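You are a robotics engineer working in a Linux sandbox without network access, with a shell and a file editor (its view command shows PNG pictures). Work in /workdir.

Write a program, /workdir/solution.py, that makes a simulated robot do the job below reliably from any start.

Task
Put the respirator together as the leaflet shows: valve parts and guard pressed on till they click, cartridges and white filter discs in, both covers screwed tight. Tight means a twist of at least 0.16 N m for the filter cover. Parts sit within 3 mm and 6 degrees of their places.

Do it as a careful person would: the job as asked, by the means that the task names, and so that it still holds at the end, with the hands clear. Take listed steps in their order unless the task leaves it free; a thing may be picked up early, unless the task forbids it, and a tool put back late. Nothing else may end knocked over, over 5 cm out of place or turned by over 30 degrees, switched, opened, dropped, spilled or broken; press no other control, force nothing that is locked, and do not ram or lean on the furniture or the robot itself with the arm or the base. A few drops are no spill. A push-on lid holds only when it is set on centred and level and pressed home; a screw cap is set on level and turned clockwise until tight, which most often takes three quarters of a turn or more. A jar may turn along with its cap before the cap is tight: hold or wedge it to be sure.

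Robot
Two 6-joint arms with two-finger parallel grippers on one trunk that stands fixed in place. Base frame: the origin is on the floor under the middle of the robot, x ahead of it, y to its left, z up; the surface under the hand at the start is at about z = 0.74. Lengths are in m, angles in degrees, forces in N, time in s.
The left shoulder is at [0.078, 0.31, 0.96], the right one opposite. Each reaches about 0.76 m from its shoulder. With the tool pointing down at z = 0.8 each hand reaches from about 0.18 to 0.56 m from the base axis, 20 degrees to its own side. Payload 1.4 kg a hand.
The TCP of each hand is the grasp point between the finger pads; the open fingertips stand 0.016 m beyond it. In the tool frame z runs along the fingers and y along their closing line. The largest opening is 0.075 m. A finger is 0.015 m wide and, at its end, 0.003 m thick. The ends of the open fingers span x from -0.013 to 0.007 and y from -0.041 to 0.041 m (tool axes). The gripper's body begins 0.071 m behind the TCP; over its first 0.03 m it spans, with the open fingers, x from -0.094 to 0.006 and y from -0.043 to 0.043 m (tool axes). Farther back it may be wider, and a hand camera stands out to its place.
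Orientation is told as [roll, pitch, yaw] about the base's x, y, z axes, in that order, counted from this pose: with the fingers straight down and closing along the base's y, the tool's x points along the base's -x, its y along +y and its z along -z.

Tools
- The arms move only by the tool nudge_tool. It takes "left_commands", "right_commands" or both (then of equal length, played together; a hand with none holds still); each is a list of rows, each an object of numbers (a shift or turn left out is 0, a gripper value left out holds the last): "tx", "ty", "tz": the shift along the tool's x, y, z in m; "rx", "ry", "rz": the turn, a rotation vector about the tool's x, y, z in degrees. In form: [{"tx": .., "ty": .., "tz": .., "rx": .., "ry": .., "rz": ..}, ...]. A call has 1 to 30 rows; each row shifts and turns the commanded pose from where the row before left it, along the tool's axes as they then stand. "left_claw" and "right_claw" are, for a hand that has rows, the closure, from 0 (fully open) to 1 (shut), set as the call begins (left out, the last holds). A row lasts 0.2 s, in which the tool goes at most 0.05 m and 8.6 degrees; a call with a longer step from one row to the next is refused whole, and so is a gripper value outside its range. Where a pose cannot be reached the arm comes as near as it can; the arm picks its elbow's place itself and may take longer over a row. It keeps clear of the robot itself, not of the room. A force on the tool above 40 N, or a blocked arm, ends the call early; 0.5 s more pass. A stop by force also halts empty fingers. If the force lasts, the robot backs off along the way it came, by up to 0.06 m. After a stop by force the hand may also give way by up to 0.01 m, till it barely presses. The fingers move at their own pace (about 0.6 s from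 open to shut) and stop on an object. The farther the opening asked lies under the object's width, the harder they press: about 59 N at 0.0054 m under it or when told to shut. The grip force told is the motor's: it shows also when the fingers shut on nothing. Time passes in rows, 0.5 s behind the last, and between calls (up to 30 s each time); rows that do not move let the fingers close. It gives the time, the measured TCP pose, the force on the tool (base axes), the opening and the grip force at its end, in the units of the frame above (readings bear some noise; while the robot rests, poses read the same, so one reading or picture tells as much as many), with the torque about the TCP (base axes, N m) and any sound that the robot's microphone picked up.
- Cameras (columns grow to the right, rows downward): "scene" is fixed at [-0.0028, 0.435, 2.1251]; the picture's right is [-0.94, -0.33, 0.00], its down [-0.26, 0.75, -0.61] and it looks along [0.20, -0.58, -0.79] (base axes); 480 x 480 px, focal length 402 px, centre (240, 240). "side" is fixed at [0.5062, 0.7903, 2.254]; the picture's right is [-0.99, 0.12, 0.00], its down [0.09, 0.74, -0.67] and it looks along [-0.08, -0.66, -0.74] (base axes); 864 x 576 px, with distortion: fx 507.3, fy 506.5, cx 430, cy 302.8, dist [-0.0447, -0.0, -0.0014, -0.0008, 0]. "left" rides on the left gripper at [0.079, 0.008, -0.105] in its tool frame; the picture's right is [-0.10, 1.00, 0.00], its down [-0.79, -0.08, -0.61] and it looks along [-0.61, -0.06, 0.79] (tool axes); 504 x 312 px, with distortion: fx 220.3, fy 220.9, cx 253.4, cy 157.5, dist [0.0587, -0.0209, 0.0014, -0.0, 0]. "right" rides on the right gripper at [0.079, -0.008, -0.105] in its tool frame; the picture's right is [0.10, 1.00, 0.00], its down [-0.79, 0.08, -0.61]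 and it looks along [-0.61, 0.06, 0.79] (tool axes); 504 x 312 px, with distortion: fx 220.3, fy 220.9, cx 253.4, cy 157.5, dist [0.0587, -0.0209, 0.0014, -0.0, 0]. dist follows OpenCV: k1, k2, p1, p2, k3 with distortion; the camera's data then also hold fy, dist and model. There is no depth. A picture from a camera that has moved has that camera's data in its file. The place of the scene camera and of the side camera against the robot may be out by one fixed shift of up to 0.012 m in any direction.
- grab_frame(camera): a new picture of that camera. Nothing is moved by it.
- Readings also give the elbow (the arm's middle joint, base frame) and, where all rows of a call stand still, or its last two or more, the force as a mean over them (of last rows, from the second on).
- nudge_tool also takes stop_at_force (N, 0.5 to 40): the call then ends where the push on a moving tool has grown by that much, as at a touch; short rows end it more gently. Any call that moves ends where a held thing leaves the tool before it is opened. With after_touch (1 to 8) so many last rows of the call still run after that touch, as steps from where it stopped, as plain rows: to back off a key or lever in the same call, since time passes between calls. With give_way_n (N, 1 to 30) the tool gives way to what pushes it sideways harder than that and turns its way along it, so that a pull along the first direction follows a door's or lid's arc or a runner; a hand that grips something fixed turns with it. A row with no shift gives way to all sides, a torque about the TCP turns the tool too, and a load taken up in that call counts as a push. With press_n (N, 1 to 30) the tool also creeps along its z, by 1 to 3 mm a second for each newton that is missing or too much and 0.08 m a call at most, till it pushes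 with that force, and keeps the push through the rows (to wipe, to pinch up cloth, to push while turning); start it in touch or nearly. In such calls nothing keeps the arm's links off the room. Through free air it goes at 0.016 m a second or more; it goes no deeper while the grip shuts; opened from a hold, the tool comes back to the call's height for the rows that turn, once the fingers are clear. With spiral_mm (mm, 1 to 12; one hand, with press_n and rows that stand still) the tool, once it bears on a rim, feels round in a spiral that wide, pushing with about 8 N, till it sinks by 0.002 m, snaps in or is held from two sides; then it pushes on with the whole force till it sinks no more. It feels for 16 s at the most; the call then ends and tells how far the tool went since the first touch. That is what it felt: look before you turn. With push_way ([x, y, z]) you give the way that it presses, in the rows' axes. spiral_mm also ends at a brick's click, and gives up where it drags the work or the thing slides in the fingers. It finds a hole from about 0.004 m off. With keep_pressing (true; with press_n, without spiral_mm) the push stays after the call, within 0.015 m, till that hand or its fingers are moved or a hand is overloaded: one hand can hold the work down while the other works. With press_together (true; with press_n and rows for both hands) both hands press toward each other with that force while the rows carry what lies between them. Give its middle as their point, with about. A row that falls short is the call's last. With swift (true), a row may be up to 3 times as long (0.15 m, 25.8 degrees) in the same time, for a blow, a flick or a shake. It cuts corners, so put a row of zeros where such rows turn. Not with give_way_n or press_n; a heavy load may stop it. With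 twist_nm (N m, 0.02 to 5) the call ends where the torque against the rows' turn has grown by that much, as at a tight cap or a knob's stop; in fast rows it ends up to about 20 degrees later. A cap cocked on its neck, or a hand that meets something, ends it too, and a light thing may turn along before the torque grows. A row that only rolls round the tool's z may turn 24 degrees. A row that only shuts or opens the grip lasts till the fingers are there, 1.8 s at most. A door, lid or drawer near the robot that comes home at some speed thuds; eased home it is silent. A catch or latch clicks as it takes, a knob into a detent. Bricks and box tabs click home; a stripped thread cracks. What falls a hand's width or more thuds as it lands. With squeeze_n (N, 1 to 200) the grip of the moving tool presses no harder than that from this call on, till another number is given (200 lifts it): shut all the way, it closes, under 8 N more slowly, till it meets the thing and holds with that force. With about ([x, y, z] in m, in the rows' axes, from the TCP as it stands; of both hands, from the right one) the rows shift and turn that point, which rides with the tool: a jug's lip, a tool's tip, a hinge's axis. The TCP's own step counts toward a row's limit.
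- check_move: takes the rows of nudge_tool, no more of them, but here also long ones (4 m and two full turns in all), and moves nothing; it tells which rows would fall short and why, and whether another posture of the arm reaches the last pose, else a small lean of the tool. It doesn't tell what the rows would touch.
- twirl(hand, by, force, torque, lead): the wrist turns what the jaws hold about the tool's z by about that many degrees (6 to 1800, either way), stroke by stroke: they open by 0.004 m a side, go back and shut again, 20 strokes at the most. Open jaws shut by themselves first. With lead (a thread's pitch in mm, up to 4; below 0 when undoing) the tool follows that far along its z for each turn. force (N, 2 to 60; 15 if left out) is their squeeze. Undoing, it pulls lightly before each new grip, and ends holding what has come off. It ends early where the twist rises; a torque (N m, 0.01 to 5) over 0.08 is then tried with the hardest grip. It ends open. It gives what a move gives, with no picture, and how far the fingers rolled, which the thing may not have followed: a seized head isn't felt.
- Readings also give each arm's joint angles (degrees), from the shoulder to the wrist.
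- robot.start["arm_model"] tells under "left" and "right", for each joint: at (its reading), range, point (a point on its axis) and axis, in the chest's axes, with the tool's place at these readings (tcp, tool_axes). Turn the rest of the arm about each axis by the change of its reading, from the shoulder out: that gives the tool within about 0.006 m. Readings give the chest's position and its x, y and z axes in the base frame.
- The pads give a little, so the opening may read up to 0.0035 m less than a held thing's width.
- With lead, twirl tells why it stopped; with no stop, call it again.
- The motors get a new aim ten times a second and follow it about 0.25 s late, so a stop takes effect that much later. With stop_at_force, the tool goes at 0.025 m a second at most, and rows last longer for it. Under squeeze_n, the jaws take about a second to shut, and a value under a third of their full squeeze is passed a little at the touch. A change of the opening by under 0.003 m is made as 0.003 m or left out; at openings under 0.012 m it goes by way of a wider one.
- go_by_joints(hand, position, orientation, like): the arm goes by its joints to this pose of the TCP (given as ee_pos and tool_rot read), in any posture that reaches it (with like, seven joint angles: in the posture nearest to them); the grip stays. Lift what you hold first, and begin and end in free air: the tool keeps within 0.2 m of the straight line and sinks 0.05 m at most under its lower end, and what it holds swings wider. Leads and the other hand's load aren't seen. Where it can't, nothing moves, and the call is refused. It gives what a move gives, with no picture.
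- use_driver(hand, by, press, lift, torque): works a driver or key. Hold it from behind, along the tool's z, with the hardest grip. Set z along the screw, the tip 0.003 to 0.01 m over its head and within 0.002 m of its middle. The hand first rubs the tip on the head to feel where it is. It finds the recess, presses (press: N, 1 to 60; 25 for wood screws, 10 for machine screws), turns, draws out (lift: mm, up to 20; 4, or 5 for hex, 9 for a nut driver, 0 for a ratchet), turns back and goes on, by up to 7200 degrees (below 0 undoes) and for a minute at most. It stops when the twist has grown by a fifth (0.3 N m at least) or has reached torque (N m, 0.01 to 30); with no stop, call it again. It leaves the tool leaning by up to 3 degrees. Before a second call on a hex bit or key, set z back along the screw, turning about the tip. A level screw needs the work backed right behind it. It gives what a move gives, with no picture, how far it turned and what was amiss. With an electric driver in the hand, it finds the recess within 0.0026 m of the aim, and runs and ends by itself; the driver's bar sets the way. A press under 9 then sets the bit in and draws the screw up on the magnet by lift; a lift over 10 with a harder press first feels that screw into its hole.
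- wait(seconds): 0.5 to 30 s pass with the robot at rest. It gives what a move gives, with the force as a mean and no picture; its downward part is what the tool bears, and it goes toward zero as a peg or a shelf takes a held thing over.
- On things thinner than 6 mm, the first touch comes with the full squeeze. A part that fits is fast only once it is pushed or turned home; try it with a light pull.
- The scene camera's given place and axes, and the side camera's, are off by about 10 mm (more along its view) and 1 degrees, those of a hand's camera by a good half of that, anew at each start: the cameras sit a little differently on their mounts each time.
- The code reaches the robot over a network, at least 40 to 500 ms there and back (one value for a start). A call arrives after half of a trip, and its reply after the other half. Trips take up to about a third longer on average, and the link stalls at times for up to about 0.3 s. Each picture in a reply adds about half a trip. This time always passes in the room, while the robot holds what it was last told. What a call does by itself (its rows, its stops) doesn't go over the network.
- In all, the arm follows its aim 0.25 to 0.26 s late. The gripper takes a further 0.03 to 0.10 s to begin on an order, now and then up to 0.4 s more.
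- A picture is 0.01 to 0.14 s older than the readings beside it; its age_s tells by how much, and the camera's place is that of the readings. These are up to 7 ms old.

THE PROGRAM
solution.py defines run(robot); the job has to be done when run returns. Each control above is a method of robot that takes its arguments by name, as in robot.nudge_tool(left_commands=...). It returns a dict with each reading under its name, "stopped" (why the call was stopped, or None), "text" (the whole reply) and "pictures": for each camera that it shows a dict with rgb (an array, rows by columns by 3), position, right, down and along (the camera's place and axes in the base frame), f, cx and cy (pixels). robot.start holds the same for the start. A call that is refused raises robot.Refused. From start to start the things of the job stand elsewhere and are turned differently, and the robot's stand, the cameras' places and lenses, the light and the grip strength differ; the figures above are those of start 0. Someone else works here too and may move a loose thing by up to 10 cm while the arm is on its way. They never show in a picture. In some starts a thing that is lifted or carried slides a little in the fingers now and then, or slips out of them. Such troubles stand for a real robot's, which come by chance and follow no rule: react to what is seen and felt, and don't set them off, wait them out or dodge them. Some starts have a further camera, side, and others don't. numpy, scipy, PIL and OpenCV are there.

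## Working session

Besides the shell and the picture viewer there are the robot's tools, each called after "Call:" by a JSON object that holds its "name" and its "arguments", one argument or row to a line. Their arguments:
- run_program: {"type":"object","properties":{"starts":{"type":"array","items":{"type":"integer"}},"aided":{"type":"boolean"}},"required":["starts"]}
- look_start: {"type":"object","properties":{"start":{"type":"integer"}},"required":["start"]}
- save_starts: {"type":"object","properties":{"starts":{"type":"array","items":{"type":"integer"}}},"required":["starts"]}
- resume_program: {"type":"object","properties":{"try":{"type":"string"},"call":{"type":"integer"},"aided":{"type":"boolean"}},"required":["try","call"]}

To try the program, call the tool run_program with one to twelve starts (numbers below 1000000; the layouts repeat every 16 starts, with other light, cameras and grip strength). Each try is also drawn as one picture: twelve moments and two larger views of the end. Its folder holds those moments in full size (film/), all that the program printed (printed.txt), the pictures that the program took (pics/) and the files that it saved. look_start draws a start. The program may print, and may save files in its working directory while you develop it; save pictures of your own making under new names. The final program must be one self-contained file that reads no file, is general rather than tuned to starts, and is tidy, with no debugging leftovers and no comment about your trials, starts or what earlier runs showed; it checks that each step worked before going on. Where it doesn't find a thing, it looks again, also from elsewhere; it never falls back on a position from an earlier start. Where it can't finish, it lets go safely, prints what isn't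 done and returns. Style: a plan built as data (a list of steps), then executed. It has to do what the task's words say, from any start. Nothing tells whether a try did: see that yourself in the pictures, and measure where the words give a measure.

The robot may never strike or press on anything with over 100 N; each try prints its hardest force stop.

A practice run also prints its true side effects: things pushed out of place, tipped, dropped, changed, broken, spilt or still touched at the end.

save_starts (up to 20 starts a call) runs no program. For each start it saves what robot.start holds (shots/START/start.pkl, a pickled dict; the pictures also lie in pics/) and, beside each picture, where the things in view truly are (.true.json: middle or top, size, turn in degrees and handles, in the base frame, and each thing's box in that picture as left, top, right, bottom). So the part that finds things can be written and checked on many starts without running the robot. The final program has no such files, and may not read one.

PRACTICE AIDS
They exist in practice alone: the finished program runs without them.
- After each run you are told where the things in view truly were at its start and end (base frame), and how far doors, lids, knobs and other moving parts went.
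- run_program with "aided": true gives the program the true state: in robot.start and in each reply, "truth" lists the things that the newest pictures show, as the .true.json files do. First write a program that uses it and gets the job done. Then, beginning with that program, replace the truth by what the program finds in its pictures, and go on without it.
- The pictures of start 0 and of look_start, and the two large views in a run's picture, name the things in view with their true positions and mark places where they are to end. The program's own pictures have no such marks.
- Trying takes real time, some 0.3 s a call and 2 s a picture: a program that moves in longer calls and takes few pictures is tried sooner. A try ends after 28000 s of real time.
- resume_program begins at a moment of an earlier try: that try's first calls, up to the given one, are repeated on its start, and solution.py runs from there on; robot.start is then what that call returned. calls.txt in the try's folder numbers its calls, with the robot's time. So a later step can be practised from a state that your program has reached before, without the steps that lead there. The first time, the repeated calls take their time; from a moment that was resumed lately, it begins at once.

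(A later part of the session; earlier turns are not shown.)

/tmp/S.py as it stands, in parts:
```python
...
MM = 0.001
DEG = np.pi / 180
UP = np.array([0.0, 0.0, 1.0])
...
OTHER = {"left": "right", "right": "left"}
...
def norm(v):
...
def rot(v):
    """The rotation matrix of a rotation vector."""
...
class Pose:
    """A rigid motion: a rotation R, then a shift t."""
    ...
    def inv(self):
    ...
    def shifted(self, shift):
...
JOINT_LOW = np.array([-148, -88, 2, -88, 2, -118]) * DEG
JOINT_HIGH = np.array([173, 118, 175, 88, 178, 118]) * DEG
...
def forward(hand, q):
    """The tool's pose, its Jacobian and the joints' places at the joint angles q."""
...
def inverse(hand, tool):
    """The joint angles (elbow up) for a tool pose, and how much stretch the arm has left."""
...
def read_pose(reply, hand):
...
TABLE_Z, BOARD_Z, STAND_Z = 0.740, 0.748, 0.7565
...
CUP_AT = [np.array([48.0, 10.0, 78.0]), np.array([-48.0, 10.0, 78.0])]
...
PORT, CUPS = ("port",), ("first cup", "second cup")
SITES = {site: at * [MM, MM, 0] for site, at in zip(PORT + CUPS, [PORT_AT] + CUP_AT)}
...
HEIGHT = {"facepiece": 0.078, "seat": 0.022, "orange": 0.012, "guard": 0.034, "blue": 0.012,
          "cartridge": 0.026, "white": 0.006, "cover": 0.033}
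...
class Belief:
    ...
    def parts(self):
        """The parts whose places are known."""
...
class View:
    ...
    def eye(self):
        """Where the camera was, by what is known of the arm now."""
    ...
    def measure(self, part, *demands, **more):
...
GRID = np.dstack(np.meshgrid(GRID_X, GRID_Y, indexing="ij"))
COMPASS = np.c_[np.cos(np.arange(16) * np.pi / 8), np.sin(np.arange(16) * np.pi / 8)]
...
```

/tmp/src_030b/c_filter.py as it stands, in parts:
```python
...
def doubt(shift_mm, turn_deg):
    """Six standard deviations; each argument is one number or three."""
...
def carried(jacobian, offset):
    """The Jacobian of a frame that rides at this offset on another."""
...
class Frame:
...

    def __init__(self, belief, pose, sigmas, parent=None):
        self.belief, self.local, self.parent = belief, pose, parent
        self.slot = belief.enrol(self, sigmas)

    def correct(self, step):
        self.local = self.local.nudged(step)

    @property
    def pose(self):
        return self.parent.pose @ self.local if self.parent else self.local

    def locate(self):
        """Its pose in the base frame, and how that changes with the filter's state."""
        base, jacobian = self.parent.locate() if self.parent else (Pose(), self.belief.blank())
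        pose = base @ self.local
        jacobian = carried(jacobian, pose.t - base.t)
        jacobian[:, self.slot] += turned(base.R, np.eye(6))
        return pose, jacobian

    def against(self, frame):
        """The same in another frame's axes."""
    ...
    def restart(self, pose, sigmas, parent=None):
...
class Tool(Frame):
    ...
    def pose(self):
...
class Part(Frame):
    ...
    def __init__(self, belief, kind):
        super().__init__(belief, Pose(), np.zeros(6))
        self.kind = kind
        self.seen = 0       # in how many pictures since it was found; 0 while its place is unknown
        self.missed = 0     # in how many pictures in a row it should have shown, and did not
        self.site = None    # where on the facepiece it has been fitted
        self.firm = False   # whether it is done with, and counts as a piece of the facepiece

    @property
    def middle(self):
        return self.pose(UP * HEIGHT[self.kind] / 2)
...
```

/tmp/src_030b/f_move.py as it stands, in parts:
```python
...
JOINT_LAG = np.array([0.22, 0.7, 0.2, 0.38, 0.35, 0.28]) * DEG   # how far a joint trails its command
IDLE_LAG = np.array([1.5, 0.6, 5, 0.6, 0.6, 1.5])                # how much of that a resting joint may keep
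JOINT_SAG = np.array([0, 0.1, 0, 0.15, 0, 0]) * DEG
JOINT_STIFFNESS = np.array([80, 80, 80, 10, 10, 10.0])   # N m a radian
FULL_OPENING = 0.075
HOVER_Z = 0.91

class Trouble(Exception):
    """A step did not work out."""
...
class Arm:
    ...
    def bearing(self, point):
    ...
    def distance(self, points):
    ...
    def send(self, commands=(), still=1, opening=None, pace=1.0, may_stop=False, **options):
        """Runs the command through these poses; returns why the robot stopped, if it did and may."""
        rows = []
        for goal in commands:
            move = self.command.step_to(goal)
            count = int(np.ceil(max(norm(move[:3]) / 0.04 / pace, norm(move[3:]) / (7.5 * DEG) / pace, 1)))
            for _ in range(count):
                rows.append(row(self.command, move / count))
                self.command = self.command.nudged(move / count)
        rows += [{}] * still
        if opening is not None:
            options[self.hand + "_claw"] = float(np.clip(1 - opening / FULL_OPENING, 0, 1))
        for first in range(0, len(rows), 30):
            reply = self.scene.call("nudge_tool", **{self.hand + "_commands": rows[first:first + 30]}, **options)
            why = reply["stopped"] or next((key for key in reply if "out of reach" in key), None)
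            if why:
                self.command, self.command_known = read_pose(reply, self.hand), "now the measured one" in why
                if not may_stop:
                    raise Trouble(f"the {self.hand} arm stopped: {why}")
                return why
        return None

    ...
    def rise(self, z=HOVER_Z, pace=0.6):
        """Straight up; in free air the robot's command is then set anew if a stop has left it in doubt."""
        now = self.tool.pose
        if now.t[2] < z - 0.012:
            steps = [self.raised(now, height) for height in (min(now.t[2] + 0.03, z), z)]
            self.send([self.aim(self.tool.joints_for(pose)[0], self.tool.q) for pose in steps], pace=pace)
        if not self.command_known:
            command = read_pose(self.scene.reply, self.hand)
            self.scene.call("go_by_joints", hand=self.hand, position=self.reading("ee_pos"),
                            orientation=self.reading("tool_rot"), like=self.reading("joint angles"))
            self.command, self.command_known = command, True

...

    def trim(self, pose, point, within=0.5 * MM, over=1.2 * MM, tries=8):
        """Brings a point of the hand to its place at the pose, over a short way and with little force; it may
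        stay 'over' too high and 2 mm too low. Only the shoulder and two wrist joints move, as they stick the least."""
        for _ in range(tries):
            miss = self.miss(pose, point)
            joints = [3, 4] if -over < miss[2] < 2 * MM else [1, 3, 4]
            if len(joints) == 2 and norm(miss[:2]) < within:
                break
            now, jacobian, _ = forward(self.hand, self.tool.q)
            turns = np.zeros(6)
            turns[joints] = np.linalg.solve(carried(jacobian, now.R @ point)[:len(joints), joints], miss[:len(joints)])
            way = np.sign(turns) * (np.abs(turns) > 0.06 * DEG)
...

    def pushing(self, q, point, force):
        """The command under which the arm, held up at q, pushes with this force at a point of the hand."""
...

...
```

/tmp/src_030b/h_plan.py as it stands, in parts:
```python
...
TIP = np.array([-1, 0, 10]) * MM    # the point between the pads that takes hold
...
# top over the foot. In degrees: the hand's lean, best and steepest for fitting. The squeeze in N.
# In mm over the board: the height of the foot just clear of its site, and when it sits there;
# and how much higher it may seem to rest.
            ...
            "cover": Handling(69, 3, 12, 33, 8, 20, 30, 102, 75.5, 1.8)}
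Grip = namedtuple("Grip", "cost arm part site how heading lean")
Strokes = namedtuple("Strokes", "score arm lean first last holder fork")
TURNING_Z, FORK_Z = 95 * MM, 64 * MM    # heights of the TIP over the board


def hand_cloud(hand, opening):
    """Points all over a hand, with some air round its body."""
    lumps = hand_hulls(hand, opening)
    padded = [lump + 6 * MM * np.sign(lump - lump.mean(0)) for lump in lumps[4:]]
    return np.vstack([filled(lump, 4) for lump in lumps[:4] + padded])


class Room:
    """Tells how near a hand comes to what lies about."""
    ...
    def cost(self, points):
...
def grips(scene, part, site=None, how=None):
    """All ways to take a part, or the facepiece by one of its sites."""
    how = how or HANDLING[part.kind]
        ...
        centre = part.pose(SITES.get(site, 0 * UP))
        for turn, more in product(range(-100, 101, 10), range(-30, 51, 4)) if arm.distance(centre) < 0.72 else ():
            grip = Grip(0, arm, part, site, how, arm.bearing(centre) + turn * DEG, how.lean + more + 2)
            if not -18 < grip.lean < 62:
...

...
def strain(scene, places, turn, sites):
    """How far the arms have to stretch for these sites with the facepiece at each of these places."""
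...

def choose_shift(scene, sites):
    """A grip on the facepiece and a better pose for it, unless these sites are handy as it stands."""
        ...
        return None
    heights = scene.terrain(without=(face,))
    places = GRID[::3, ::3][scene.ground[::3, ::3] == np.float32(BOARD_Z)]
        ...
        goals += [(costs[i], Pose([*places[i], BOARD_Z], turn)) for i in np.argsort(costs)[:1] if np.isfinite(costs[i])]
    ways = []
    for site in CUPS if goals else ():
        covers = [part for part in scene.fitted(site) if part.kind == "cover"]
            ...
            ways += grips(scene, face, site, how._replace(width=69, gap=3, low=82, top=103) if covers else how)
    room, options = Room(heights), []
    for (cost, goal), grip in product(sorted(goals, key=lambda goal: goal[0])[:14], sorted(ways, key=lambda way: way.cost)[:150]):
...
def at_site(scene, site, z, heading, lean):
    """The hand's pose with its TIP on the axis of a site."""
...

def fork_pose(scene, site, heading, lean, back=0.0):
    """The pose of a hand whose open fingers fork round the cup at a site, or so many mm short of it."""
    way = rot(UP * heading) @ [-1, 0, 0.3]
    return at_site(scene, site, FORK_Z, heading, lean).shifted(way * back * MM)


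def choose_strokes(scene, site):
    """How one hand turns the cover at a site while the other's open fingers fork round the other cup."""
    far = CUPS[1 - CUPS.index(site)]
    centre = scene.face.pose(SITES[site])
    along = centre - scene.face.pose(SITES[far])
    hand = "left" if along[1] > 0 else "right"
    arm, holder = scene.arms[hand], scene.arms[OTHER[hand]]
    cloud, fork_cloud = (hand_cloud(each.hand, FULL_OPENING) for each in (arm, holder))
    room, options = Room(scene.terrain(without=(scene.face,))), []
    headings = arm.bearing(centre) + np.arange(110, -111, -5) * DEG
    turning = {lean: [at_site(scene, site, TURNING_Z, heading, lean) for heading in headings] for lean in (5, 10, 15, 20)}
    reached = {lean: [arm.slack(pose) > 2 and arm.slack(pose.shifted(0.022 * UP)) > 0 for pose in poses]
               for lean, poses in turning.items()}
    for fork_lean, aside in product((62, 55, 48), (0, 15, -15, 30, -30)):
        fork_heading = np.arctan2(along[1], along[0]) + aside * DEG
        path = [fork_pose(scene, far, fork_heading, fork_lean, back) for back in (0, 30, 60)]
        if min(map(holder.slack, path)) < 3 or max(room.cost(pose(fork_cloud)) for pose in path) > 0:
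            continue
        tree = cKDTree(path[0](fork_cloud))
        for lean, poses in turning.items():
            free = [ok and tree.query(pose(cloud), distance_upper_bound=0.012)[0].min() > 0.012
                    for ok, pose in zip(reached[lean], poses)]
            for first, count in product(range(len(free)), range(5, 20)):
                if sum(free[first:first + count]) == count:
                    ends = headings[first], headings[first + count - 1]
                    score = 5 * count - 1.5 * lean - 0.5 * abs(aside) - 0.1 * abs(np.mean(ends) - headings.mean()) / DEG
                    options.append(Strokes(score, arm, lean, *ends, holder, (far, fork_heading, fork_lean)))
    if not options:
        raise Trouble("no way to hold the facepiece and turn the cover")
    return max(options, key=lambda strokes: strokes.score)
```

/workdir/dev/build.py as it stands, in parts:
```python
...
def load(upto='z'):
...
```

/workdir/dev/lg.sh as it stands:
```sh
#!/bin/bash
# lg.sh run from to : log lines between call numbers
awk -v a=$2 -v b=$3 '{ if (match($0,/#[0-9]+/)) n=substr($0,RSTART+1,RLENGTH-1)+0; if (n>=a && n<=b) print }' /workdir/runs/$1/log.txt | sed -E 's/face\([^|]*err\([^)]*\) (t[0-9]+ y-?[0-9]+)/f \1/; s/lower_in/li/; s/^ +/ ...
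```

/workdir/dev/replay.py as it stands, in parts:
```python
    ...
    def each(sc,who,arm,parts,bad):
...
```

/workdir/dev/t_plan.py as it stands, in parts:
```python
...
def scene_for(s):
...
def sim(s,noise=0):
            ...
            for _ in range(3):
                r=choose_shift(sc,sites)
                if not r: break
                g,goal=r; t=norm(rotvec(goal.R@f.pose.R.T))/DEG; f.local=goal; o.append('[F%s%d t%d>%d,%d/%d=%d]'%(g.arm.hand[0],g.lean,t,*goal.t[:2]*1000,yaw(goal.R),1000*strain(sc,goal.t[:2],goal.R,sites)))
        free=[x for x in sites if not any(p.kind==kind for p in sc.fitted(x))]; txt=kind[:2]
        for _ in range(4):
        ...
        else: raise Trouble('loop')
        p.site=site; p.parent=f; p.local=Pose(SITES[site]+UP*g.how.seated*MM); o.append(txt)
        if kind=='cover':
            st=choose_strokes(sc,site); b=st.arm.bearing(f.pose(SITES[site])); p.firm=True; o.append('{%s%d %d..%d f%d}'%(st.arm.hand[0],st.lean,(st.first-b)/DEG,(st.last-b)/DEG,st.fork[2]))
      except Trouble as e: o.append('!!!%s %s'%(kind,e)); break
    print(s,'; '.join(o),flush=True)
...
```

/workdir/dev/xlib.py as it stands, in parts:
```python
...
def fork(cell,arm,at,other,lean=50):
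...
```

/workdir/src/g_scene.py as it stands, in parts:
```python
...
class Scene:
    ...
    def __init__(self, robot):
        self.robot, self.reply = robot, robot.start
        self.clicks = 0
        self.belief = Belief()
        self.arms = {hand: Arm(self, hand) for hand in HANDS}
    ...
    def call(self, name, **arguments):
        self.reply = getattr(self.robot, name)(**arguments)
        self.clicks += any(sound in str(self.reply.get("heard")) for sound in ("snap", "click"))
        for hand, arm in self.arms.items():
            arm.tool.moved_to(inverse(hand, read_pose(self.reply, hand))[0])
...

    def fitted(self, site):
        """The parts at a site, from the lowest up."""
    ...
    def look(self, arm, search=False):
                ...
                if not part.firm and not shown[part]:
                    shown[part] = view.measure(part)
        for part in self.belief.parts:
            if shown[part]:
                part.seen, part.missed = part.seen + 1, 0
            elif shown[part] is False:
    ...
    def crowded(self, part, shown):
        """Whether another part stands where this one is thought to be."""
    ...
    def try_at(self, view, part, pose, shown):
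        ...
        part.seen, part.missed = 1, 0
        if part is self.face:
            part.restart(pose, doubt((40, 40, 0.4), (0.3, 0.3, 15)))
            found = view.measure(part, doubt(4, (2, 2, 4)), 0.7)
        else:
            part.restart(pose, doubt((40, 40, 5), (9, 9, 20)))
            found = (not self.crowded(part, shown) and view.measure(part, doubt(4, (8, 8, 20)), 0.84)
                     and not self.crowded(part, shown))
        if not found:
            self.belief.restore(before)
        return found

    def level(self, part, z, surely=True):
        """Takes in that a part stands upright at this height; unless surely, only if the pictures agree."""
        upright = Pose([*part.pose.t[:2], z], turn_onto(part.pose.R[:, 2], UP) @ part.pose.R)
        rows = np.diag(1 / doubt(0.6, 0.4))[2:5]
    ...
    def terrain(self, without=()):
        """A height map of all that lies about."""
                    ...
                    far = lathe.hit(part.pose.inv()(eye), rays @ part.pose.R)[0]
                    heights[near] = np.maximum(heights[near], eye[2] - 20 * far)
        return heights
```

```bash
cd /workdir && grep -E "heard" runs/030_start*/log.txt | grep -v "'snap'" | cut -c1-140; for s in 16 18 19 21 22 23; do echo "== $s"; grep -E '^(>>|!!)' runs/030_start$s/log.txt | awk '/set one cover/{exit} 1' | grep -E "take .*facepiece|!!|put_down" | cut -c1-100; done; python3 - <<'E'
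import pickle
L=pickle.load(open('/workdir/runs/030_start23/log.pkl','rb'))
n=0
for name,kw,r in L[1:]:
    n+='refused' not in r
    if n in (1058,1061,1100,1112,1130,1200,1340) or (1055<n<1220 and n%20==0):
        T=r.get('truth')
        if T: print(n,[(t['name'][-9:],t['centre'][2],t['yaw'],t['tilt']) for t in T if 'cover' in t['name'] or 'face' in t['name']])
E
```

```text
runs/030_start16/log.txt:   #257 nudge_tool {'heard': 'pop, pop'}
runs/030_start18/log.txt:   #339 nudge_tool {'heard': 'pop, pop'}
runs/030_start18/log.txt:   #2060 nudge_tool {'heard': 'thud'}
runs/030_start21/log.txt:   #301 nudge_tool {'heard': 'pop, pop'}
runs/030_start22/log.txt:   #293 nudge_tool {'heard': 'pop'}
runs/030_start23/log.txt:   #432 nudge_tool {'heard': 'pop'}
== 16
>> #230 take right facepiece lean 18 turn 14 cost 0.5 t=273 real=447
>> #260 put_down (408 -113 821) t=312 real=492
== 18
>> #318 take right facepiece lean 10 turn -15 cost 0.5 t=357 real=615
>> #342 put_down (450 -66 825) t=386 real=648
>> #360 take right facepiece lean 6 turn -85 cost 0.5 t=405 real=700
>> #388 put_down (428 23 822) t=441 real=733
== 19
!! #121 fit: cannot find the cartridge
!! #213 fit: cannot find the cartridge
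!! #305 fit: cannot find the cartridge
!! #397 fit: cannot find the cartridge
!! #489 fit: cannot find the cartridge
!! #581 fit: cannot find the cartridge
!! #673 fit: cannot find the cartridge
!! #765 fit: cannot find the cartridge
== 21
>> #228 take right facepiece lean 10 turn 24 cost 0.5 t=269 real=408
>> #253 put_down (405 81 824) t=301 real=441
!! #255 put_down: the right arm does not reach
!! #255 fit: the right arm does not reach
>> #256 put_down (473 -58 823) t=306 real=449
>> #274 take right facepiece lean 10 turn -26 cost 0.5 t=327 real=495
>> #304 put_down (388 -13 823) t=365 real=537
!! #487 take: the fingers do not get round the blue valve disc
!! #487 fit: the fingers do not get round the blue valve disc
== 22
>> #249 take left facepiece lean 10 turn -24 cost 0.4 t=365 real=496
>> #279 put_down (359 -19 823) t=409 real=539
== 23
>> #30 take right facepiece lean 10 turn 5 cost 0.4 t=39 real=48
!! #32 take: the right arm does not reach
!! #32 fit: the right arm does not reach
>> #34 take right facepiece lean 10 turn 25 cost 0.4 t=46 real=54
!! #36 take: the right arm does not reach
!! #36 fit: the right arm does not reach
>> #38 take right facepiece lean 10 turn 35 cost 0.4 t=50 real=59
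!! #40 take: the right arm does not reach
!! #40 fit: the right arm does not reach
>> #42 take right facepiece lean 14 turn 15 cost 0.4 t=54 real=64
>> #72 put_down (462 -133 823) t=89 real=94
!! #173 take: the orange valve disc has moved
!! #173 fit: the orange valve disc has moved
>> #317 take right facepiece lean 10 turn 6 cost 0.5 t=359 real=477
>> #344 put_down (370 -13 826) t=391 real=506
1058 [('facepiece', 0.787, 53.0, 0), ('ter cover', 0.834, -7.0, 0), ('ter cover', 0.762, -129.0, 9)]
1060 [('facepiece', 0.787, 53.0, 0), ('ter cover', 0.834, -7.0, 0), ('ter cover', 0.762, -129.0, 9)]
1061 [('facepiece', 0.787, 53.0, 0), ('ter cover', 0.834, -7.0, 0), ('ter cover', 0.762, -129.0, 9)]
1080 [('facepiece', 0.787, 53.0, 0), ('ter cover', 0.834, -6.0, 0), ('ter cover', 0.762, -129.0, 9)]
1100 [('facepiece', 0.787, 53.0, 0), ('ter cover', 0.834, -6.0, 0), ('ter cover', 0.762, -129.0, 9)]
1112 [('facepiece', 0.825, 53.0, 2), ('ter cover', 0.872, -7.0, 2), ('ter cover', 0.762, -129.0, 9)]
1120 [('facepiece', 0.79, 54.0, 2), ('ter cover', 0.836, -6.0, 2), ('ter cover', 0.762, -129.0, 9)]
1130 [('facepiece', 0.787, 54.0, 0), ('ter cover', 0.834, -6.0, 0), ('ter cover', 0.762, -129.0, 9)]
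1140 [('facepiece', 0.787, 54.0, 0), ('ter cover', 0.834, -6.0, 0), ('ter cover', 0.762, -129.0, 9)]
1160 [('facepiece', 0.787, 54.0, 0), ('ter cover', 0.834, -6.0, 0), ('ter cover', 0.762, -129.0, 9)]
1180 [('facepiece', 0.788, 93.0, 1), ('ter cover', 0.835, 33.0, 1), ('ter cover', 0.762, -129.0, 9)]
1200 [('facepiece', 0.787, 93.0, 0), ('ter cover', 0.834, 33.0, 0), ('ter cover', 0.762, -129.0, 9)]
1340 [('facepiece', 0.787, 83.0, 0), ('ter cover', 0.834, 23.0, 0), ('ter cover', 0.762, -129.0, 9)]
```

```bash
cd /workdir && for x in "16 255 260" "18 337 342" "18 382 388" "21 248 253" "21 299 304" "22 274 279" "22 288 296" "23 338 344" "23 428 436" "23 1108 1113" "23 1165 1170"; do set -- $x; echo "== $x"; dev/lg.sh 030_start$1 $2 $3 150 | grep -v trim; done
```

```text
== 16 255 260
#256 take:1429 r f t0 y-75 s78 F(-3 -2 -0) w74.7
 #257 nudge_tool {'heard': 'pop, pop'}
 #257 close_on F(1.0 0.2 -0.1) Tz 0.00 moved(-0.2 -0.5 0.3) yaw -0 w62.0 g59
#258 take:1436 r f t0 y-75 s71 F(1 0 -0) w62.0
#260 take:1438 r f t2 y-75 s78 F(-2 -1 -3) w62.0
>> #260 put_down (408 -113 821) t=312 real=492
== 18 337 342
#338 take:1429 r f t0 y-90 s81 F(-2 0 2) w74.8
 #339 nudge_tool {'heard': 'pop, pop'}
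 #339 close_on F(-4.2 -0.8 0.7) Tz -0.03 moved(0.1 0.3 -0.1) yaw 0 w50.7 g51
#340 take:1436 r f t0 y-91 s29!,29!,25! F(-4 -1 1) w50.7
#342 take:1438 r f t1 y-91 s23!,23!,28! F(-3 1 -4) w50.7
>> #342 put_down (450 -66 825) t=386 real=648
== 18 382 388
#384 take:1429 r f t0 y-91 s76 F(1 1 0) w75.1
 #385 close_on F(-3.4 -1.7 0.5) Tz 0.01 moved(-0.4 -0.3 -0.2) yaw 0 w63.6 g52
#386 take:1436 r f t0 y-91 s77 F(-3 -2 1) w63.6
#388 take:1438 r f t1 y-91 s79 F(-2 -1 -4) w63.6
>> #388 put_down (428 23 822) t=441 real=733
== 21 248 253
#249 take:1429 r f t0 y-90 s54 F(1 0 -1) w74.8
 #250 close_on F(5.9 3.2 -0.2) Tz 0.03 moved(0.3 0.3 0.4) yaw 0 w63.0 g51
#251 take:1436 r f t0 y-90 s69 F(6 3 -0) w63.0
#253 take:1438 r f t1 y-90 s72 F(-10 -7 -3) w63.0
>> #253 put_down (405 81 824) t=301 real=441
== 21 299 304
#300 take:1429 r f t0 y-90 s78 F(-4 -2 0) w75.0
 #301 nudge_tool {'heard': 'pop, pop'}
 #301 close_on F(0.0 0.2 1.3) Tz -0.01 moved(0.4 0.1 0.3) yaw -0 w49.1 g51
#302 take:1436 r f t0 y-91 s32!,36!,28! F(0 0 1) w49.1
#304 take:1438 r f t1 y-91 s27!,27!,26! F(0 -0 -4) w49.1
>> #304 put_down (388 -13 823) t=365 real=537
== 22 274 279
#275 take:1429 l f t0 y-176 s60 F(-1 0 -0) w74.8
 #276 close_on F(-3.0 2.3 0.3) Tz 0.01 moved(-0.3 -0.3 -0.0) yaw -0 w62.5 g52
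#277 take:1436 l f t0 y-175 s63 F(-3 2 0) w62.5
#279 take:1438 l f t1 y-176 s74 F(-0 0 -2) w62.5
>> #279 put_down (359 -19 823) t=409 real=539
== 22 288 296
 #292 relax F(-1.9 2.3 0.3) Tz 0.02 moved(-0.0 -0.1 1.0) yaw -0 w62.5 g52
 #293 nudge_tool {'heard': 'pop'}
#295 put_down:1461 l f t0 y-114 s79 F(-0 1 -3) w74.5
>> #296 take left blue lean 18 turn 0 cost 6.1 t=436 real=600
== 23 338 344
#340 take:1429 r f t0 y81 s68 F(1 0 0) w75.1
 #341 close_on F(-1.3 -0.2 1.3) Tz -0.03 moved(-0.2 0.4 -0.1) yaw 0 w62.9 g59
#342 take:1436 r f t0 y81 s77 F(-1 -0 1) w62.9
#344 take:1438 r f t1 y81 s73 F(-0 1 -3) w62.9
>> #344 put_down (370 -13 826) t=391 real=506
== 23 428 436
#429 take:1426 l blue(299 27 747) t3 err(-3 -1 1) t0 s68 F(2 -2 0) w27.0
 #432 nudge_tool {'heard': 'pop'}
#433 take:1429 l blue(299 27 747) t3 err(-3 -1 1) t0 s64 F(-3 4 5) w27.0
 #434 close_on F(-3.4 3.1 7.6) Tz 0.12 moved(0.3 4.0 1.7) yaw 1 w12.9 g6
#435 take:1436 l blue(301 31 747) t1 err(-4 -1 0) t2 s100 F(-3 3 8) w12.9
== 23 1108 1113
#1109 take:1429 l f t0 y53 s50 F(-1 3 -0) w75.1
 #1110 close_on F(1.6 -2.0 0.2) Tz 0.01 moved(-0.2 -0.2 0.1) yaw -0 w63.3 g59
#1111 take:1436 l f t0 y53 s58 F(2 -2 0) w63.3
#1113 take:1438 l f t2 y53 s56 F(0 0 -4) w63.3
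>> #1113 put_down (373 -108 823) t=1327 real=1815
== 23 1165 1170
#1166 take:1429 l f t0 y54 s72 F(-3 4 -1) w75.1
 #1167 close_on F(-1.7 1.6 -0.1) Tz 0.01 moved(-0.4 0.5 -0.0) yaw -0 w62.9 g60
#1168 take:1436 l f t0 y54 s75 F(-2 2 -0) w62.9
#1170 take:1438 l f t2 y53 s82 F(-1 1 -4) w62.9
>> #1170 put_down (371 -108 821) t=1397 real=1908
```

```bash
cd /workdir && cat > dev/rel.py <<'E'
"""rel.py run n... : true places of the fitted parts in the facepiece's frame at the pictures nearest after these calls"""
import pickle,sys,numpy as np
L=pickle.load(open(f'/workdir/runs/{sys.argv[1]}/log.pkl','rb')); want=sorted(map(int,sys.argv[2:])); n=0
for name,kw,r in L[1:]:
    n+='refused' not in r; T=r.get('truth') or []; f=[t for t in T if 'facep' in t['name']]
    if want and n>=want[0] and f and name=='grab_frame':
        want.pop(0); f=f[0]; a=np.radians(f['yaw']); R=np.array([[np.cos(a),np.sin(a),0],[-np.sin(a),np.cos(a),0],[0,0,1]]); o=[]
        for t in T:
            p=R@(np.array(t['centre'])-f['centre'])*1000
            if t is not f and 'board' not in t['name'] and np.hypot(*p[:2])<62: o.append('%s(%.0f %.0f %.0f t%d y%d)'%(t['name'].split()[-1 if 'disc' not in t['name'] else 0][:4],*p,t['tilt'],(t['yaw']-f['yaw'])%360))
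        print(n,'f',np.round(np.array(f['size'])*1000) if 'size' in f else '','t%d y%d'%(f['tilt'],f['yaw']),*o)
E
python3 dev/rel.py 030_start16 256 258 260 300 500; python3 dev/rel.py 030_start18 338 340 342 362 500;  python3 dev/rel.py 030_start22 275 279 295 500; python3 dev/rel.py 030_start23 400 429 433 435 470 600; grep -h -o "'heard': '[^']*'" runs/*/log.txt | sort | uniq -c; grep -l "pop" runs/*/log.txt runs/*/printed.txt
```

```text
256 f [160. 143.  78.] t0 y-75 seat(-0 -52 24 t0 y51) guar(-0 -52 28 t0 y332)
258 f [160. 143.  78.] t0 y-75 seat(-0 -52 27 t9 y52) guar(-0 -52 30 t2 y330)
260 f [160. 143.  78.] t2 y-75 seat(-0 -51 29 t9 y52) guar(0 -50 31 t3 y330)
301 f [160. 143.  78.] t0 y-73 seat(1 -52 27 t36 y72) guar(-0 -52 30 t2 y330) blue(49 9 39 t9 y225)
500 f [160. 143.  78.] t0 y-73 cart(-48 11 41 t2 y144) cart(49 10 40 t0 y201) seat(1 -52 27 t40 y74) guar(0 -51 29 t0 y332) blue(-47 10 21 t0 y192) blue(48 10 21 t0 y224)
338 f [160. 143.  78.] t0 y-90 seat(-0 -52 24 t0 y10) oran(-0 -52 34 t0 y50) guar(-0 -52 28 t0 y109)
340 f [160. 143.  78.] t0 y-91 seat(11 -51 28 t17 y1) oran(8 -51 38 t17 y42) guar(11 -51 31 t8 y122)
342 f [160. 143.  78.] t1 y-91 seat(10 -50 28 t17 y1) oran(7 -51 38 t17 y42) guar(9 -51 31 t10 y126)
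362 f [160. 143.  78.] t0 y-91 seat(-0 -52 27 t46 y357) oran(-7 -53 34 t46 y50) guar(-0 -52 29 t0 y211)
500 f [160. 143.  78.] t0 y89 seat(-0 -52 27 t48 y359) oran(-7 -52 34 t48 y53) guar(-0 -51 29 t0 y211) blue(48 10 21 t0 y356) blue(-48 13 112 t3 y248)
275 f [160. 143.  78.] t0 y-176 seat(0 -52 24 t0 y3) oran(0 -52 34 t0 y351) guar(0 -52 28 t0 y109)
279 f [160. 143.  78.] t1 y-176 seat(0 -51 25 t1 y4) oran(0 -51 35 t1 y352) guar(0 -51 29 t1 y109)
295 f [160. 143.  78.] t0 y-114 seat(-0 -51 25 t0 y3) oran(-0 -51 35 t0 y351) guar(-0 -51 28 t0 y109)
500 f [160. 143.  78.] t0 y-114 cart(-49 11 40 t0 y234) seat(-1 -52 25 t0 y3) oran(-1 -52 35 t0 y351) guar(-0 -51 28 t0 y108) blue(48 10 21 t0 y175) blue(-47 11 21 t0 y226)
401 f [160. 143.  78.] t0 y89 seat(1 -51 24 t0 y28) oran(1 -51 34 t0 y265) guar(1 -51 28 t0 y173) blue(-47 9 26 t7 y55)
429 f [160. 143.  78.] t0 y89 seat(-0 -51 24 t0 y28) oran(-0 -51 34 t0 y264) guar(-0 -51 28 t0 y173) blue(-48 10 21 t0 y55)
433 f [160. 143.  78.] t0 y89 seat(1 -52 23 t0 y28) oran(1 -52 33 t0 y264) guar(1 -52 29 t3 y180) blue(-47 10 21 t0 y55)
435 f [160. 143.  78.] t0 y89 seat(-0 -52 24 t0 y28) oran(-0 -52 34 t0 y264) guar(-0 -51 29 t0 y179) blue(-48 10 21 t0 y55)
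471 f [160. 143.  78.] t0 y88 seat(1 -51 24 t0 y28) oran(1 -51 34 t0 y264) guar(1 -52 29 t0 y179) blue(48 12 22 t0 y97) blue(-48 10 21 t0 y55)
608 f [160. 143.  78.] t0 y87 cart(49 11 40 t0 y177) cart(-49 11 40 t0 y178) seat(-0 -51 24 t0 y28) oran(-0 -51 34 t0 y264) guar(-0 -51 29 t0 y179) blue(48 11 21 t0 y99) blue(-49 10 21 t0 y55)
      2 'heard': 'pop'
      3 'heard': 'pop, pop'
     41 'heard': 'snap'
      1 'heard': 'thud'
runs/030_start16/log.txt
runs/030_start18/log.txt
runs/030_start21/log.txt
runs/030_start22/log.txt
runs/030_start23/log.txt
```

```bash
cd /workdir && cat > dev/fg.py <<'E'
import pickle,sys,re,glob,numpy as np
sys.path.insert(0,'/workdir/dev'); import build; S=build.load('b'); from S import *
for d in sorted(glob.glob('/workdir/runs/0[23]*')):
    try: txt=open(d+'/log.txt').read(); L=pickle.load(open(d+'/log.pkl','rb'))
    except Exception: continue
    n=0; f=None; last=None; R=[]
    for name,kw,r in L[1:]:
        if 'refused' in r: continue
        n+=1; ff=[t for t in r.get('truth') or [] if 'facep' in t['name']]
        if ff: f=ff[0]
        R.append((n,name,kw,r,f))
    for i,(n,name,kw,r,f) in enumerate(R):
        if name=='nudge_tool' and kw.get('squeeze_n')==60 and f:
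            h='left' if 'left_commands' in kw else 'right'; p=read_pose(r,h); Rz=rot(-UP*f['yaw']*DEG); y=Rz@p.R[:,1]; at=Rz@(p.t-f['centre'])*1000
            ws=[x[3][h+'_gripper_width'] for x in R[i:i+20] if h+'_gripper_width' in x[3]]
            print(d[-11:],n,h[0],'closing %.0f'%(np.degrees(np.arctan2(y[1],y[0]))%180),'at',np.round(at),'w %.1f min %.1f'%(1000*ws[0],1000*min(ws)),[(x[0],x[3]['heard']) for x in R[i:i+26] if x[3].get('heard')])
E
python3 dev/fg.py
```

```text
/029_start1 254 r closing 38 at [50.  7. 38.] w 63.4 min 63.4 []
/029_start4 380 l closing 142 at [-41.   8.  45.] w 63.0 min 63.0 []
030_start16 257 r closing 25 at [49.  7. 36.] w 62.0 min 62.0 [(257, 'pop, pop')]
030_start18 339 r closing 5 at [47. 11. 41.] w 50.7 min 50.3 [(339, 'pop, pop')]
030_start18 385 r closing 134 at [42.  9. 40.] w 63.6 min 63.6 []
030_start21 250 r closing 52 at [-52.  10.  41.] w 63.0 min 63.0 []
030_start21 301 r closing 2 at [46. 10. 38.] w 49.1 min 49.1 [(301, 'pop, pop')]
030_start22 276 l closing 26 at [51. 15. 40.] w 62.5 min 62.4 [(293, 'pop')]
030_start23 69 r closing 46 at [54. 10. 42.] w 63.3 min 63.3 []
030_start23 341 r closing 38 at [53. 10. 43.] w 62.9 min 62.9 []
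030_start23 1110 l closing 156 at [-45.  19.  42.] w 63.3 min 63.3 []
030_start23 1167 l closing 176 at [-45.  19.  39.] w 62.9 min 62.9 []
```

```bash
cd /workdir && cp -r src /tmp/src_030c && python3 - <<'E'
def edit(f,*pairs):
    s=open(f).read()
    for a,b in pairs:
        assert s.count(a)==1,(f,a[:60],s.count(a)); s=s.replace(a,b)
    open(f,'w').write(s)
def between(f,a,b):
    s=open(f).read(); i=s.index(a); return s[i:s.index(b,i)]

edit('src/c_filter.py',('''counts as a piece of the facepiece
''','''counts as a piece of the facepiece
        self.turned = 0.0   # how far it has been screwed on
        self.tight = False
'''))

f='src/f_move.py'
edit(f,('''FULL_OPENING = 0.075
''','''SHOULDER, WRIST = [1], [3, 4]                            # the joints that stick the least
FULL_OPENING = 0.075
'''),
('''                self.command, self.command_known = read_pose(reply, self.hand), "now the measured one" in why
''','''                for arm in self.scene.arms.values() if reply["stopped"] else [self]:
                    arm.command, arm.command_known = read_pose(reply, arm.hand), "now the measured one" in why
'''),
('''        if not self.command_known:
''','''        lag = inverse(self.hand, self.command)[0] - self.tool.q
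        if not self.command_known or np.abs(lag[[0, 4, 5]]).max() > 1.5 * DEG:
'''),
('''the robot's command is then set anew if a stop has left it in doubt''','''the robot's command is then set anew if it is in doubt'''),
(between(f,'    def trim(','    def pushing('),'''    def levers(self, point):
        """How a point of the hand moves with each joint."""
        now, jacobian, _ = forward(self.hand, self.tool.q)
        return carried(jacobian, now.R @ point)[:3]

    def turns_to(self, pose, point, joints, axes=np.eye(3)):
        """The turns of these joints that bring a point of the hand to its place at the pose, along these axes."""
        turns = np.zeros(6)
        turns[joints] = np.linalg.pinv(axes @ self.levers(point)[:, joints]) @ axes @ self.miss(pose, point)
        return turns

    def turn_joints(self, turns, point):
        """Turns joints by small angles, slowly; each is first strained until it is about to slip."""
        way = np.sign(turns) * (np.abs(turns) > 0.06 * DEG)
        rest = self.tool.q - JOINT_SAG
        lag = (inverse(self.hand, self.command)[0] - rest) / JOINT_LAG
        poised = rest + JOINT_LAG * np.where(way, way * np.clip(way * lag, 0.85, 2), np.clip(lag, -IDLE_LAG, IDLE_LAG))
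        count = int(norm(self.levers(point) @ turns) / (2.5 * MM)) + 1
        path = np.linspace(poised, poised + turns * np.abs(way), count + 1)[1:]
        self.send([forward(self.hand, q)[0] for q in np.clip(path, JOINT_LOW, JOINT_HIGH)])

    def trim(self, pose, point, within=0.5 * MM, over=1.2 * MM, tries=8):
        """Brings a point of the hand to its place at the pose, over a short way and with little force;
        it may stay 'over' too high and 2 mm too low."""
        for _ in range(tries):
            miss = self.miss(pose, point)
            if not -over < miss[2] < 2 * MM:
                self.turn_joints(self.turns_to(pose, point, SHOULDER + WRIST), point)
            elif norm(miss[:2]) > within:
                self.turn_joints(self.turns_to(pose, point, WRIST, np.eye(3)[:2]), point)
        return self.miss(pose, point)

    def line_up(self, pose, point, within=0.4 * MM, axes=None):
        """Turns the wrist until the shoulder alone would swing a point of the hand to its place at the pose,
        or until it is there along these axes. Tells whether it was so from the first."""
        for count in range(6):
            turns = self.turns_to(pose, point, SHOULDER + WRIST) if axes is None else self.turns_to(pose, point, WRIST, axes)
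            turns[SHOULDER] = 0
            if norm(self.levers(point) @ turns) < within:
                break
            self.turn_joints(turns, point)
        return count == 0

    def sink(self, pose, point):
        """Swings a point of the hand down to its height at the pose. The shoulder moves in jerks, so it moves alone."""
        for _ in range(3):
            if self.miss(pose, point)[2] < -MM:
                self.turn_joints(self.turns_to(pose, point, SHOULDER, UP[None]), point)

'''))

f='src/g_scene.py'
edit(f,('''        self.clicks = 0
''','''        self.clicks = self.pops = 0     # how often a push fit was heard to go home, and to come undone
'''),
('''        self.clicks += any(sound in str(self.reply.get("heard")) for sound in ("snap", "click"))
''','''        heard = str(self.reply.get("heard"))
        self.clicks, self.pops = self.clicks + ("snap" in heard or "click" in heard), self.pops + ("pop" in heard)
'''),
('''    def fitted(self, site):''','''    @property
    def covers(self):
        """The covers that are on the facepiece."""
        return [part for part in self.parts if part.kind == "cover" and part.site]

    def fitted(self, site):'''),
('''                    shown[part] = view.measure(part)
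''','''                    shown[part] = view.measure(part)
        if [shown[cover] for cover in self.covers] == [True, True]:
            shown[self.face] = True
'''),
(between(f,'        if part is self.face:\n            part.restart','        if not found:'),'''        if part is self.face:
            part.restart(pose, doubt((40, 40, 0.4), (0.3, 0.3, 15)))
            found = (all(view.measure(cover, doubt(4, 2), 0.7) for cover in self.covers)
                     and view.measure(part, doubt(4, (2, 2, 4)), 0.55 if self.covers else 0.7))
        else:
            top, found = Pose(UP * HEIGHT[part.kind]), False
            view.found.pop(part, None)
            for tilt in [(0, 0), *(10 * DEG * COMPASS[::2])]:
                part.restart(pose @ top @ Pose(R=rot([*tilt, 0])) @ top.inv(), doubt((40, 40, 5), (9, 9, 20)))
                found = (not self.crowded(part, shown) and view.measure(part, doubt(4, (8, 8, 20)), 0.84)
                         and not self.crowded(part, shown))
                if found or not any(tilt) and not 0.4 < np.mean(view.found.get(part, 0)) < 0.84:
                    break
'''),
('''                    heights[near] = np.maximum(heights[near], eye[2] - 20 * far)
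''','''                    heights[near] = np.maximum(heights[near], eye[2] - 20 * far)
        for rim in self.face.pose(np.array(CUP_AT) * MM) if self.face not in without else ():
            cup = np.linalg.norm(GRID - rim[:2], axis=2) < 31.5 * MM
            heights[cup] = np.maximum(heights[cup], rim[2])
'''))

f='src/h_plan.py'
edit(f,(between(f,'# In mm over the board','Grip = namedtuple'),'''# In mm over the board: the height of the foot clear of its site, where it enters the fit and where it sits;
# and how much higher it may seem to rest.
Handling = namedtuple("Handling", "width gap low top lean steepest squeeze above entry seated leeway", defaults=(0,) * 4)
HANDLING = {"facepiece": Handling(62, 6.5, 59, 97, 10, 45, 60),
            "seat": Handling(30, 8, 7, 22, 12, 22, 45, 61, 56.6, 52, 4),
            "orange": Handling(13, 7, 3, 12, 12, 25, 4, 78, 74, 67, 3),
            "guard": Handling(39, 8, 18, 33, 12, 22, 45, 75, 57, 50, 4),
            "blue": Handling(13, 7, 3, 12, 18, 28, 4, 70, 64, 54, 3.5),
            "cartridge": Handling(57, 7, 17, 26, 8, 20, 30, 83, 78, 66, 3),
            "white": Handling(56, 7, -1.5, 3, 10, 20, 6, 98, 93.5, 93.5, 2),
            "cover": Handling(69, 3, 12, 33, 8, 20, 30, 102, 78.5, 76, 1.7)}
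TURNING = Handling(69, 3, 15, 33, 0, 10, 7)     # a cover that is being screwed on
'''),
(between(f,'TURNING_Z, FORK_Z','\n\n\ndef hand_cloud'),'''TURNING_Z, FORK_Z = 92 * MM, 86 * MM    # heights of the TIP over the board
STROKE_STEP, STROKE_STEPS = 6 * DEG, 27'''),
('''    """All ways to take a part, or the facepiece by one of its sites."""''','''    """All ways to take a part, or the facepiece by one of its sites. Squeezed along its length or width,
    the facepiece would give and spring the valve parts, so it is only gripped across a diagonal."""'''),
('''        for turn, more in product(range(-100, 101, 10), range(-30, 51, 4)) if arm.distance(centre) < 0.72 else ():
''','''        turns = np.arange(-100, 101, 10)
        if site:
            diagonals = (np.arctan2(*part.pose.R[1::-1, 0]) - arm.bearing(centre)) / DEG % 90 + np.arange(-225, 136, 90)
            turns = [turn + aside for turn, aside in product(diagonals, (-9, 0, 9)) if abs(turn + aside) < 110]
        for turn, more in product(turns, range(-30, 51, 4)) if arm.distance(centre) < 0.72 else ():
'''),
(between(f,'def choose_shift(','    heights = scene.terrain(without=(face,))'),'''def choose_shift(scene, sites, limit):
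    """A grip on the facepiece and a better pose for it, unless the strain for these sites is under the limit."""
    face = scene.face
    now = strain(scene, face.pose.t[:2], face.pose.R, sites)
    if now < limit:
        return None
'''),
(between(f,'    ways = []\n','    room, options = Room(heights), []'),'''    covered = [cover.site for cover in scene.covers]
    how = HANDLING["facepiece"]._replace(width=69, gap=3, low=85, top=108) if len(covered) == 2 else HANDLING["facepiece"]
    ways = [grip for site in CUPS if goals and (len(covered) == 2 or site not in covered)
            for grip in grips(scene, face, site, how)]
'''))
s=open(f).read(); i=s.index('def fork_pose(')
s=s[:i]+'''def fork_pose(scene, site, heading, lean, back=0.0):
    """The pose of a hand whose open fingers fork round the cover at a site, or so many mm short of it."""
    way = rot(UP * heading) @ [-1, 0, 0.3]
    return at_site(scene, site, FORK_Z, heading, lean).shifted(way * back * MM)


def choose_strokes(scene, site):
    """How one hand turns the cover at a site while the other's open fingers fork round the other cover."""
    far = CUPS[1 - CUPS.index(site)]
    centre = scene.face.pose(SITES[site])
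    along = centre - scene.face.pose(SITES[far])
    hand = "left" if along[1] > 0 else "right"
    arm, holder = scene.arms[hand], scene.arms[OTHER[hand]]
    cloud, fork_cloud = (hand_cloud(each.hand, FULL_OPENING) for each in (arm, holder))
    room, options = Room(scene.terrain(without=(scene.face,))), []
    headings = arm.bearing(centre) + np.arange(17, -18, -1) * STROKE_STEP
    turning = {lean: [[at_site(scene, site, TURNING_Z + up * MM, heading, lean) for up in (0, 28)] for heading in headings]
               for lean in (0, 4, 8, 12)}
    reached = {lean: [min(map(arm.slack, poses)) > 2 and room.cost(poses[0](cloud)) == 0 for poses in turning[lean]]
               for lean in turning}
    for fork_lean, aside in product((70, 64, 58, 52), (0, 15, -15, 30, -30, 45, -45)):
        fork_heading = np.arctan2(along[1], along[0]) + aside * DEG
        path = [fork_pose(scene, far, fork_heading, fork_lean, back) for back in (0, 35, 70)]
        if min(map(holder.slack, path)) < 3 or max(room.cost(pose(fork_cloud)) for pose in path) > 0:
            continue
        tree = cKDTree(path[0](fork_cloud))
        for lean in turning:
            free = [ok and tree.query(np.vstack([pose(cloud) for pose in poses]), distance_upper_bound=0.014)[0].min() > 0.014
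                    for ok, poses in zip(reached[lean], turning[lean])]
            for first, count in product(range(len(free)), range(5, STROKE_STEPS + 1)):
                if sum(free[first:first + count + 1]) > count:
                    ends = headings[first], headings[first + count]
                    score = 6 * count - 2 * lean - 0.7 * abs(aside) - 0.1 * abs(np.mean(ends) - headings.mean()) / DEG
                    options.append(Strokes(score, arm, lean, *ends, holder, (far, fork_heading, fork_lean)))
    return max(options, key=lambda strokes: strokes.score, default=None)
'''
open(f,'w').write(s)
E
python3 - <<'E'
s=open('/workdir/dev/t_plan.py').read()
s=s.replace("r=choose_shift(sc,sites)","r=choose_shift(sc,sites,0.468)")
a=s.index("        if kind=='cover':"); b=s.index("      except Trouble")
s=s[:a]+"""        if len(sc.covers)==2:
            for c in sc.covers:
                st=choose_strokes(sc,c.site)
                if not st: raise Trouble('no strokes')
                b=st.arm.bearing(f.pose(SITES[c.site])); o.append('{%s%d %d..%d f%d}'%(st.arm.hand[0],st.lean,(st.first-b)/DEG,(st.last-b)/DEG,st.fork[2]))
                piv=Pose(f.pose(SITES[st.fork[0]])); f.local=piv@Pose(R=rot(-UP*18*DEG))@piv.inv()@f.pose
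"""+s[b:]
s=s.replace("txt=kind[:2]","txt=kind[:2]").replace("o.append(txt)","o+=[txt]*('>' in txt)")
open('/workdir/dev/t_plan.py','w').write(s)
E
export OMP_NUM_THREADS=1; cd dev; (python3 t_plan.py 0 0 > /tmp/p0.txt 2>&1 &  python3 t_plan.py 1 0 > /tmp/p1.txt 2>&1; wait); cat /tmp/p0.txt /tmp/p1.txt | cut -c1-260
```

```text
0 [Fr14 t0>388,-65/-74=462]; {l0 90..30 f70}; {r0 -5..-78 f70}
2 [Fr10 t0>442,-12/-90=472]; [Fr10 t170>442,-12/100=454]; {l0 96..18 f70}; {r0 -12..-90 f70}
4 [Fr18 t9>400,-12/-80=436]; {l0 96..24 f70}; {r0 -18..-90 f70}
6 [Fr10 t69>388,24/-107=434]; {l0 66..-11 f70}; {r0 -36..-96 f70}
8 [Fr10 t99>418,12/82=435]; bl r42/0>330,90 l18/0; {l0 72..0 f70}; {r0 -30..-90 f70}
10 [Fr14 t100>520,-83/-27=433]; [Fr10 t119>424,-53/92=466]; bl r30/0>410,-259 r18/0; ca l28/0>390,100 l8/0; {l4 90..18 f70}; {r0 -18..-90 f70}
12 [Fl30 t0>550,-83/-58=449]; [Fr22 t20>430,-59/-78=488]; co r32/0>410,-219 r8/-10; {l8 78..12 f70}; {r0 -5..-78 f70}
14 [Fr10 t89>394,-35/99=432]; {l0 78..18 f70}; {r0 -18..-90 f70}
90.13662791252136
1 [Fr10 t0>400,-6/-88=433]; bl r54/10>290,50 T10 l18/0; co r28/10>400,-180 r8/0; {l0 84..12 f70}; {r0 -18..-78 f70}
3 [Fr10 t0>400,0/-88=433]; ca l24/0>390,160 l8/0; {l0 84..12 f70}; {r0 -18..-78 f70}
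5 [Fr10 t9>388,42/-100=444]; bl r42/-10>360,-99 r18/0; {l0 72..-6 f70}; {r0 -42..-96 f64}
7 [Fr10 t70>502,-161/21=434]; [Fr10 t70>382,-59/91=440]; co r36/0>410,-219 r8/0; {l0 96..18 f70}; {r0 -24..-96 f70}
9 [Fr10 t10>370,-77/-79=456]; {l0 84..24 f70}; {r0 -12..-84 f70}
11 [Fr10 t170>370,-71/96=440]; {l0 84..24 f70}; {r0 -18..-90 f70}
13 [Fl10 t89>502,60/-164=433]; [Fl10 t60>370,-12/-104=433]; {l0 72..0 f70}; {r0 -36..-96 f70}
15 [Fr18 t9>430,-101/-85=516]; bl l34/0>390,-209 r18/0; [Fr10 t170>436,60/105=498]; {l0 90..18 f70}; {r8 0..-72 f70}
92.01228523254395
```

```bash
cd /workdir && python3 - <<'E'
f='src/h_plan.py'; s=open(f).read()
s=s.replace("TURNING_Z, FORK_Z = 92 * MM, 86 * MM","TURNING_Z, FORK_Z = 92 * MM, 91 * MM")
s=s.replace("return at_site(scene, site, FORK_Z, heading, lean).shifted(way * back * MM)","return at_site(scene, site, FORK_Z, heading, lean).shifted(way * (8 + back) * MM)")
s=s.replace("product((70, 64, 58, 52), (0,","product((76, 70, 64, 58), (0,").replace("for back in (0, 35, 70)]","for back in (0, 30, 60)]")
open(f,'w').write(s)
E
cat > dev/t_str.py <<'E'
UPTO='h'
import sys; sys.argv+=['0','0']
from t_plan import *
sc=scene_for(3); f=sc.face
for p in sc.parts[1:]: p.seen=0
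rng=np.random.default_rng(int(sys.argv[1])); n=0
while n<14:
    pl=np.array([rng.uniform(0.35,0.46),rng.uniform(-0.13,0.13)]); yw=rng.uniform(-180,180); R=rot(UP*yw*DEG); sv=strain(sc,pl,R,CUPS)
    if sv>0.50: continue
    n+=1; o=[]; f.local=Pose([*pl,BOARD_Z],R)
    for site in CUPS:
        st=choose_strokes(sc,site)
        if not st: o.append('NONE'); continue
        b=st.arm.bearing(f.pose(SITES[site])); al=f.pose(SITES[site])-f.pose(SITES[st.fork[0]])
        o.append('{%s%d %d..%d=%d f%d/%d}'%(st.arm.hand[0],st.lean,(st.first-b)/DEG,(st.last-b)/DEG,(st.first-st.last)/DEG+.5,st.fork[2],(st.fork[1]-np.arctan2(al[1],al[0]))/DEG))
        piv=Pose(f.pose(SITES[st.fork[0]])); f.local=piv@Pose(R=rot(-UP*15*DEG))@piv.inv()@f.pose
    print(np.round(pl*1000),'%d'%yw,'%d'%(1000*sv),*o,flush=True)
E
export OMP_NUM_THREADS=1; cd dev; (time python3 t_str.py 0 > /tmp/p0.txt 2>&1 &  python3 t_str.py 1 > /tmp/p1.txt 2>&1; wait); cat /tmp/p0.txt /tmp/p1.txt | cut -c1-200
```

```text
[364.  44.] 52 454 {l4 66..-96=162 f76/14} {r0 -48..-102=54 f70/45}
[429.   7.] -68 493 {r4 84..-78=162 f76/0} {l0 84..-78=162 f76/0}
[389.  19.] -64 478 {r0 84..-78=162 f76/0} {l0 84..-78=162 f76/0}
[359.  86.] 103 458 {l0 84..-78=162 f76/0} {r4 83..-78=162 f76/14}
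[454. -10.] 92 464 {l4 84..-78=162 f76/0} {r4 84..-78=162 f76/14}
[405.   8.] 102 437 {l4 84..-78=162 f76/-14} {r0 84..-78=162 f76/0}
[396.  61.] 76 453 {l0 84..-78=162 f76/0} {r12 84..-78=162 f76/29}
[440.  -5.] -96 474 {r0 84..-78=162 f76/0} {l4 78..-84=162 f76/0}
[354.  60.] 41 488 {l12 48..-101=150 f76/29} NONE
[412. -63.] -92 482 {r0 84..-78=162 f76/0} {l8 78..-84=162 f76/0}
[439.  16.] -76 490 {r8 90..-72=162 f76/0} {l0 84..-78=162 f76/0}
[440. -22.] 118 485 {l12 84..-78=162 f76/-29} {r0 83..-78=162 f76/0}
[422. -59.] 72 490 {l4 84..-78=162 f76/0} {r4 84..-78=162 f76/14}
[384. -60.] 130 487 {l0 102..36=66 f76/-45} {r0 84..-78=162 f76/0}
[386.  75.] -70 497 {r8 83..-78=162 f76/0} {l0 84..-78=162 f76/0}
[372. -62.] 90 435 {l4 84..-78=162 f76/-14} {r0 84..-78=162 f76/0}
[357.  37.] 126 475 {l12 84..-78=162 f76/-29} {r0 83..-78=162 f76/0}
[415. -62.] 122 492 {l0 102..30=72 f70/-29} {r0 83..-78=162 f76/0}
[406.   3.] 91 422 {l0 84..-78=162 f76/0} {r4 83..-78=162 f76/14}
[366.  83.] 65 461 {l0 84..-78=162 f76/0} {r0 -36..-102=66 f76/45}
[374.  36.] 109 444 {l4 84..-78=162 f76/-14} {r0 83..-78=162 f76/0}
[377.  70.] -103 456 {r4 84..-78=162 f76/14} {l0 84..-78=162 f76/0}
[368. -32.] -65 431 {r0 84..-78=162 f76/0} {l4 84..-78=162 f76/-14}
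[388.  11.] -109 443 {r4 83..-78=162 f76/14} {l0 84..-78=162 f76/0}
[358. -63.] 94 425 {l4 84..-78=162 f76/-14} {r0 83..-78=162 f76/0}
[415.  88.] 81 483 {l0 84..-78=162 f76/0} {r12 84..-78=162 f76/29}
[362. -77.] -77 451 {r0 84..-78=162 f76/0} {l4 84..-78=162 f76/-14}
[456. -26.] -73 489 {r4 84..-78=162 f76/0} {l8 84..-78=162 f76/0}
real	0m19.843s
user	0m18.558s
sys	0m0.748s
```

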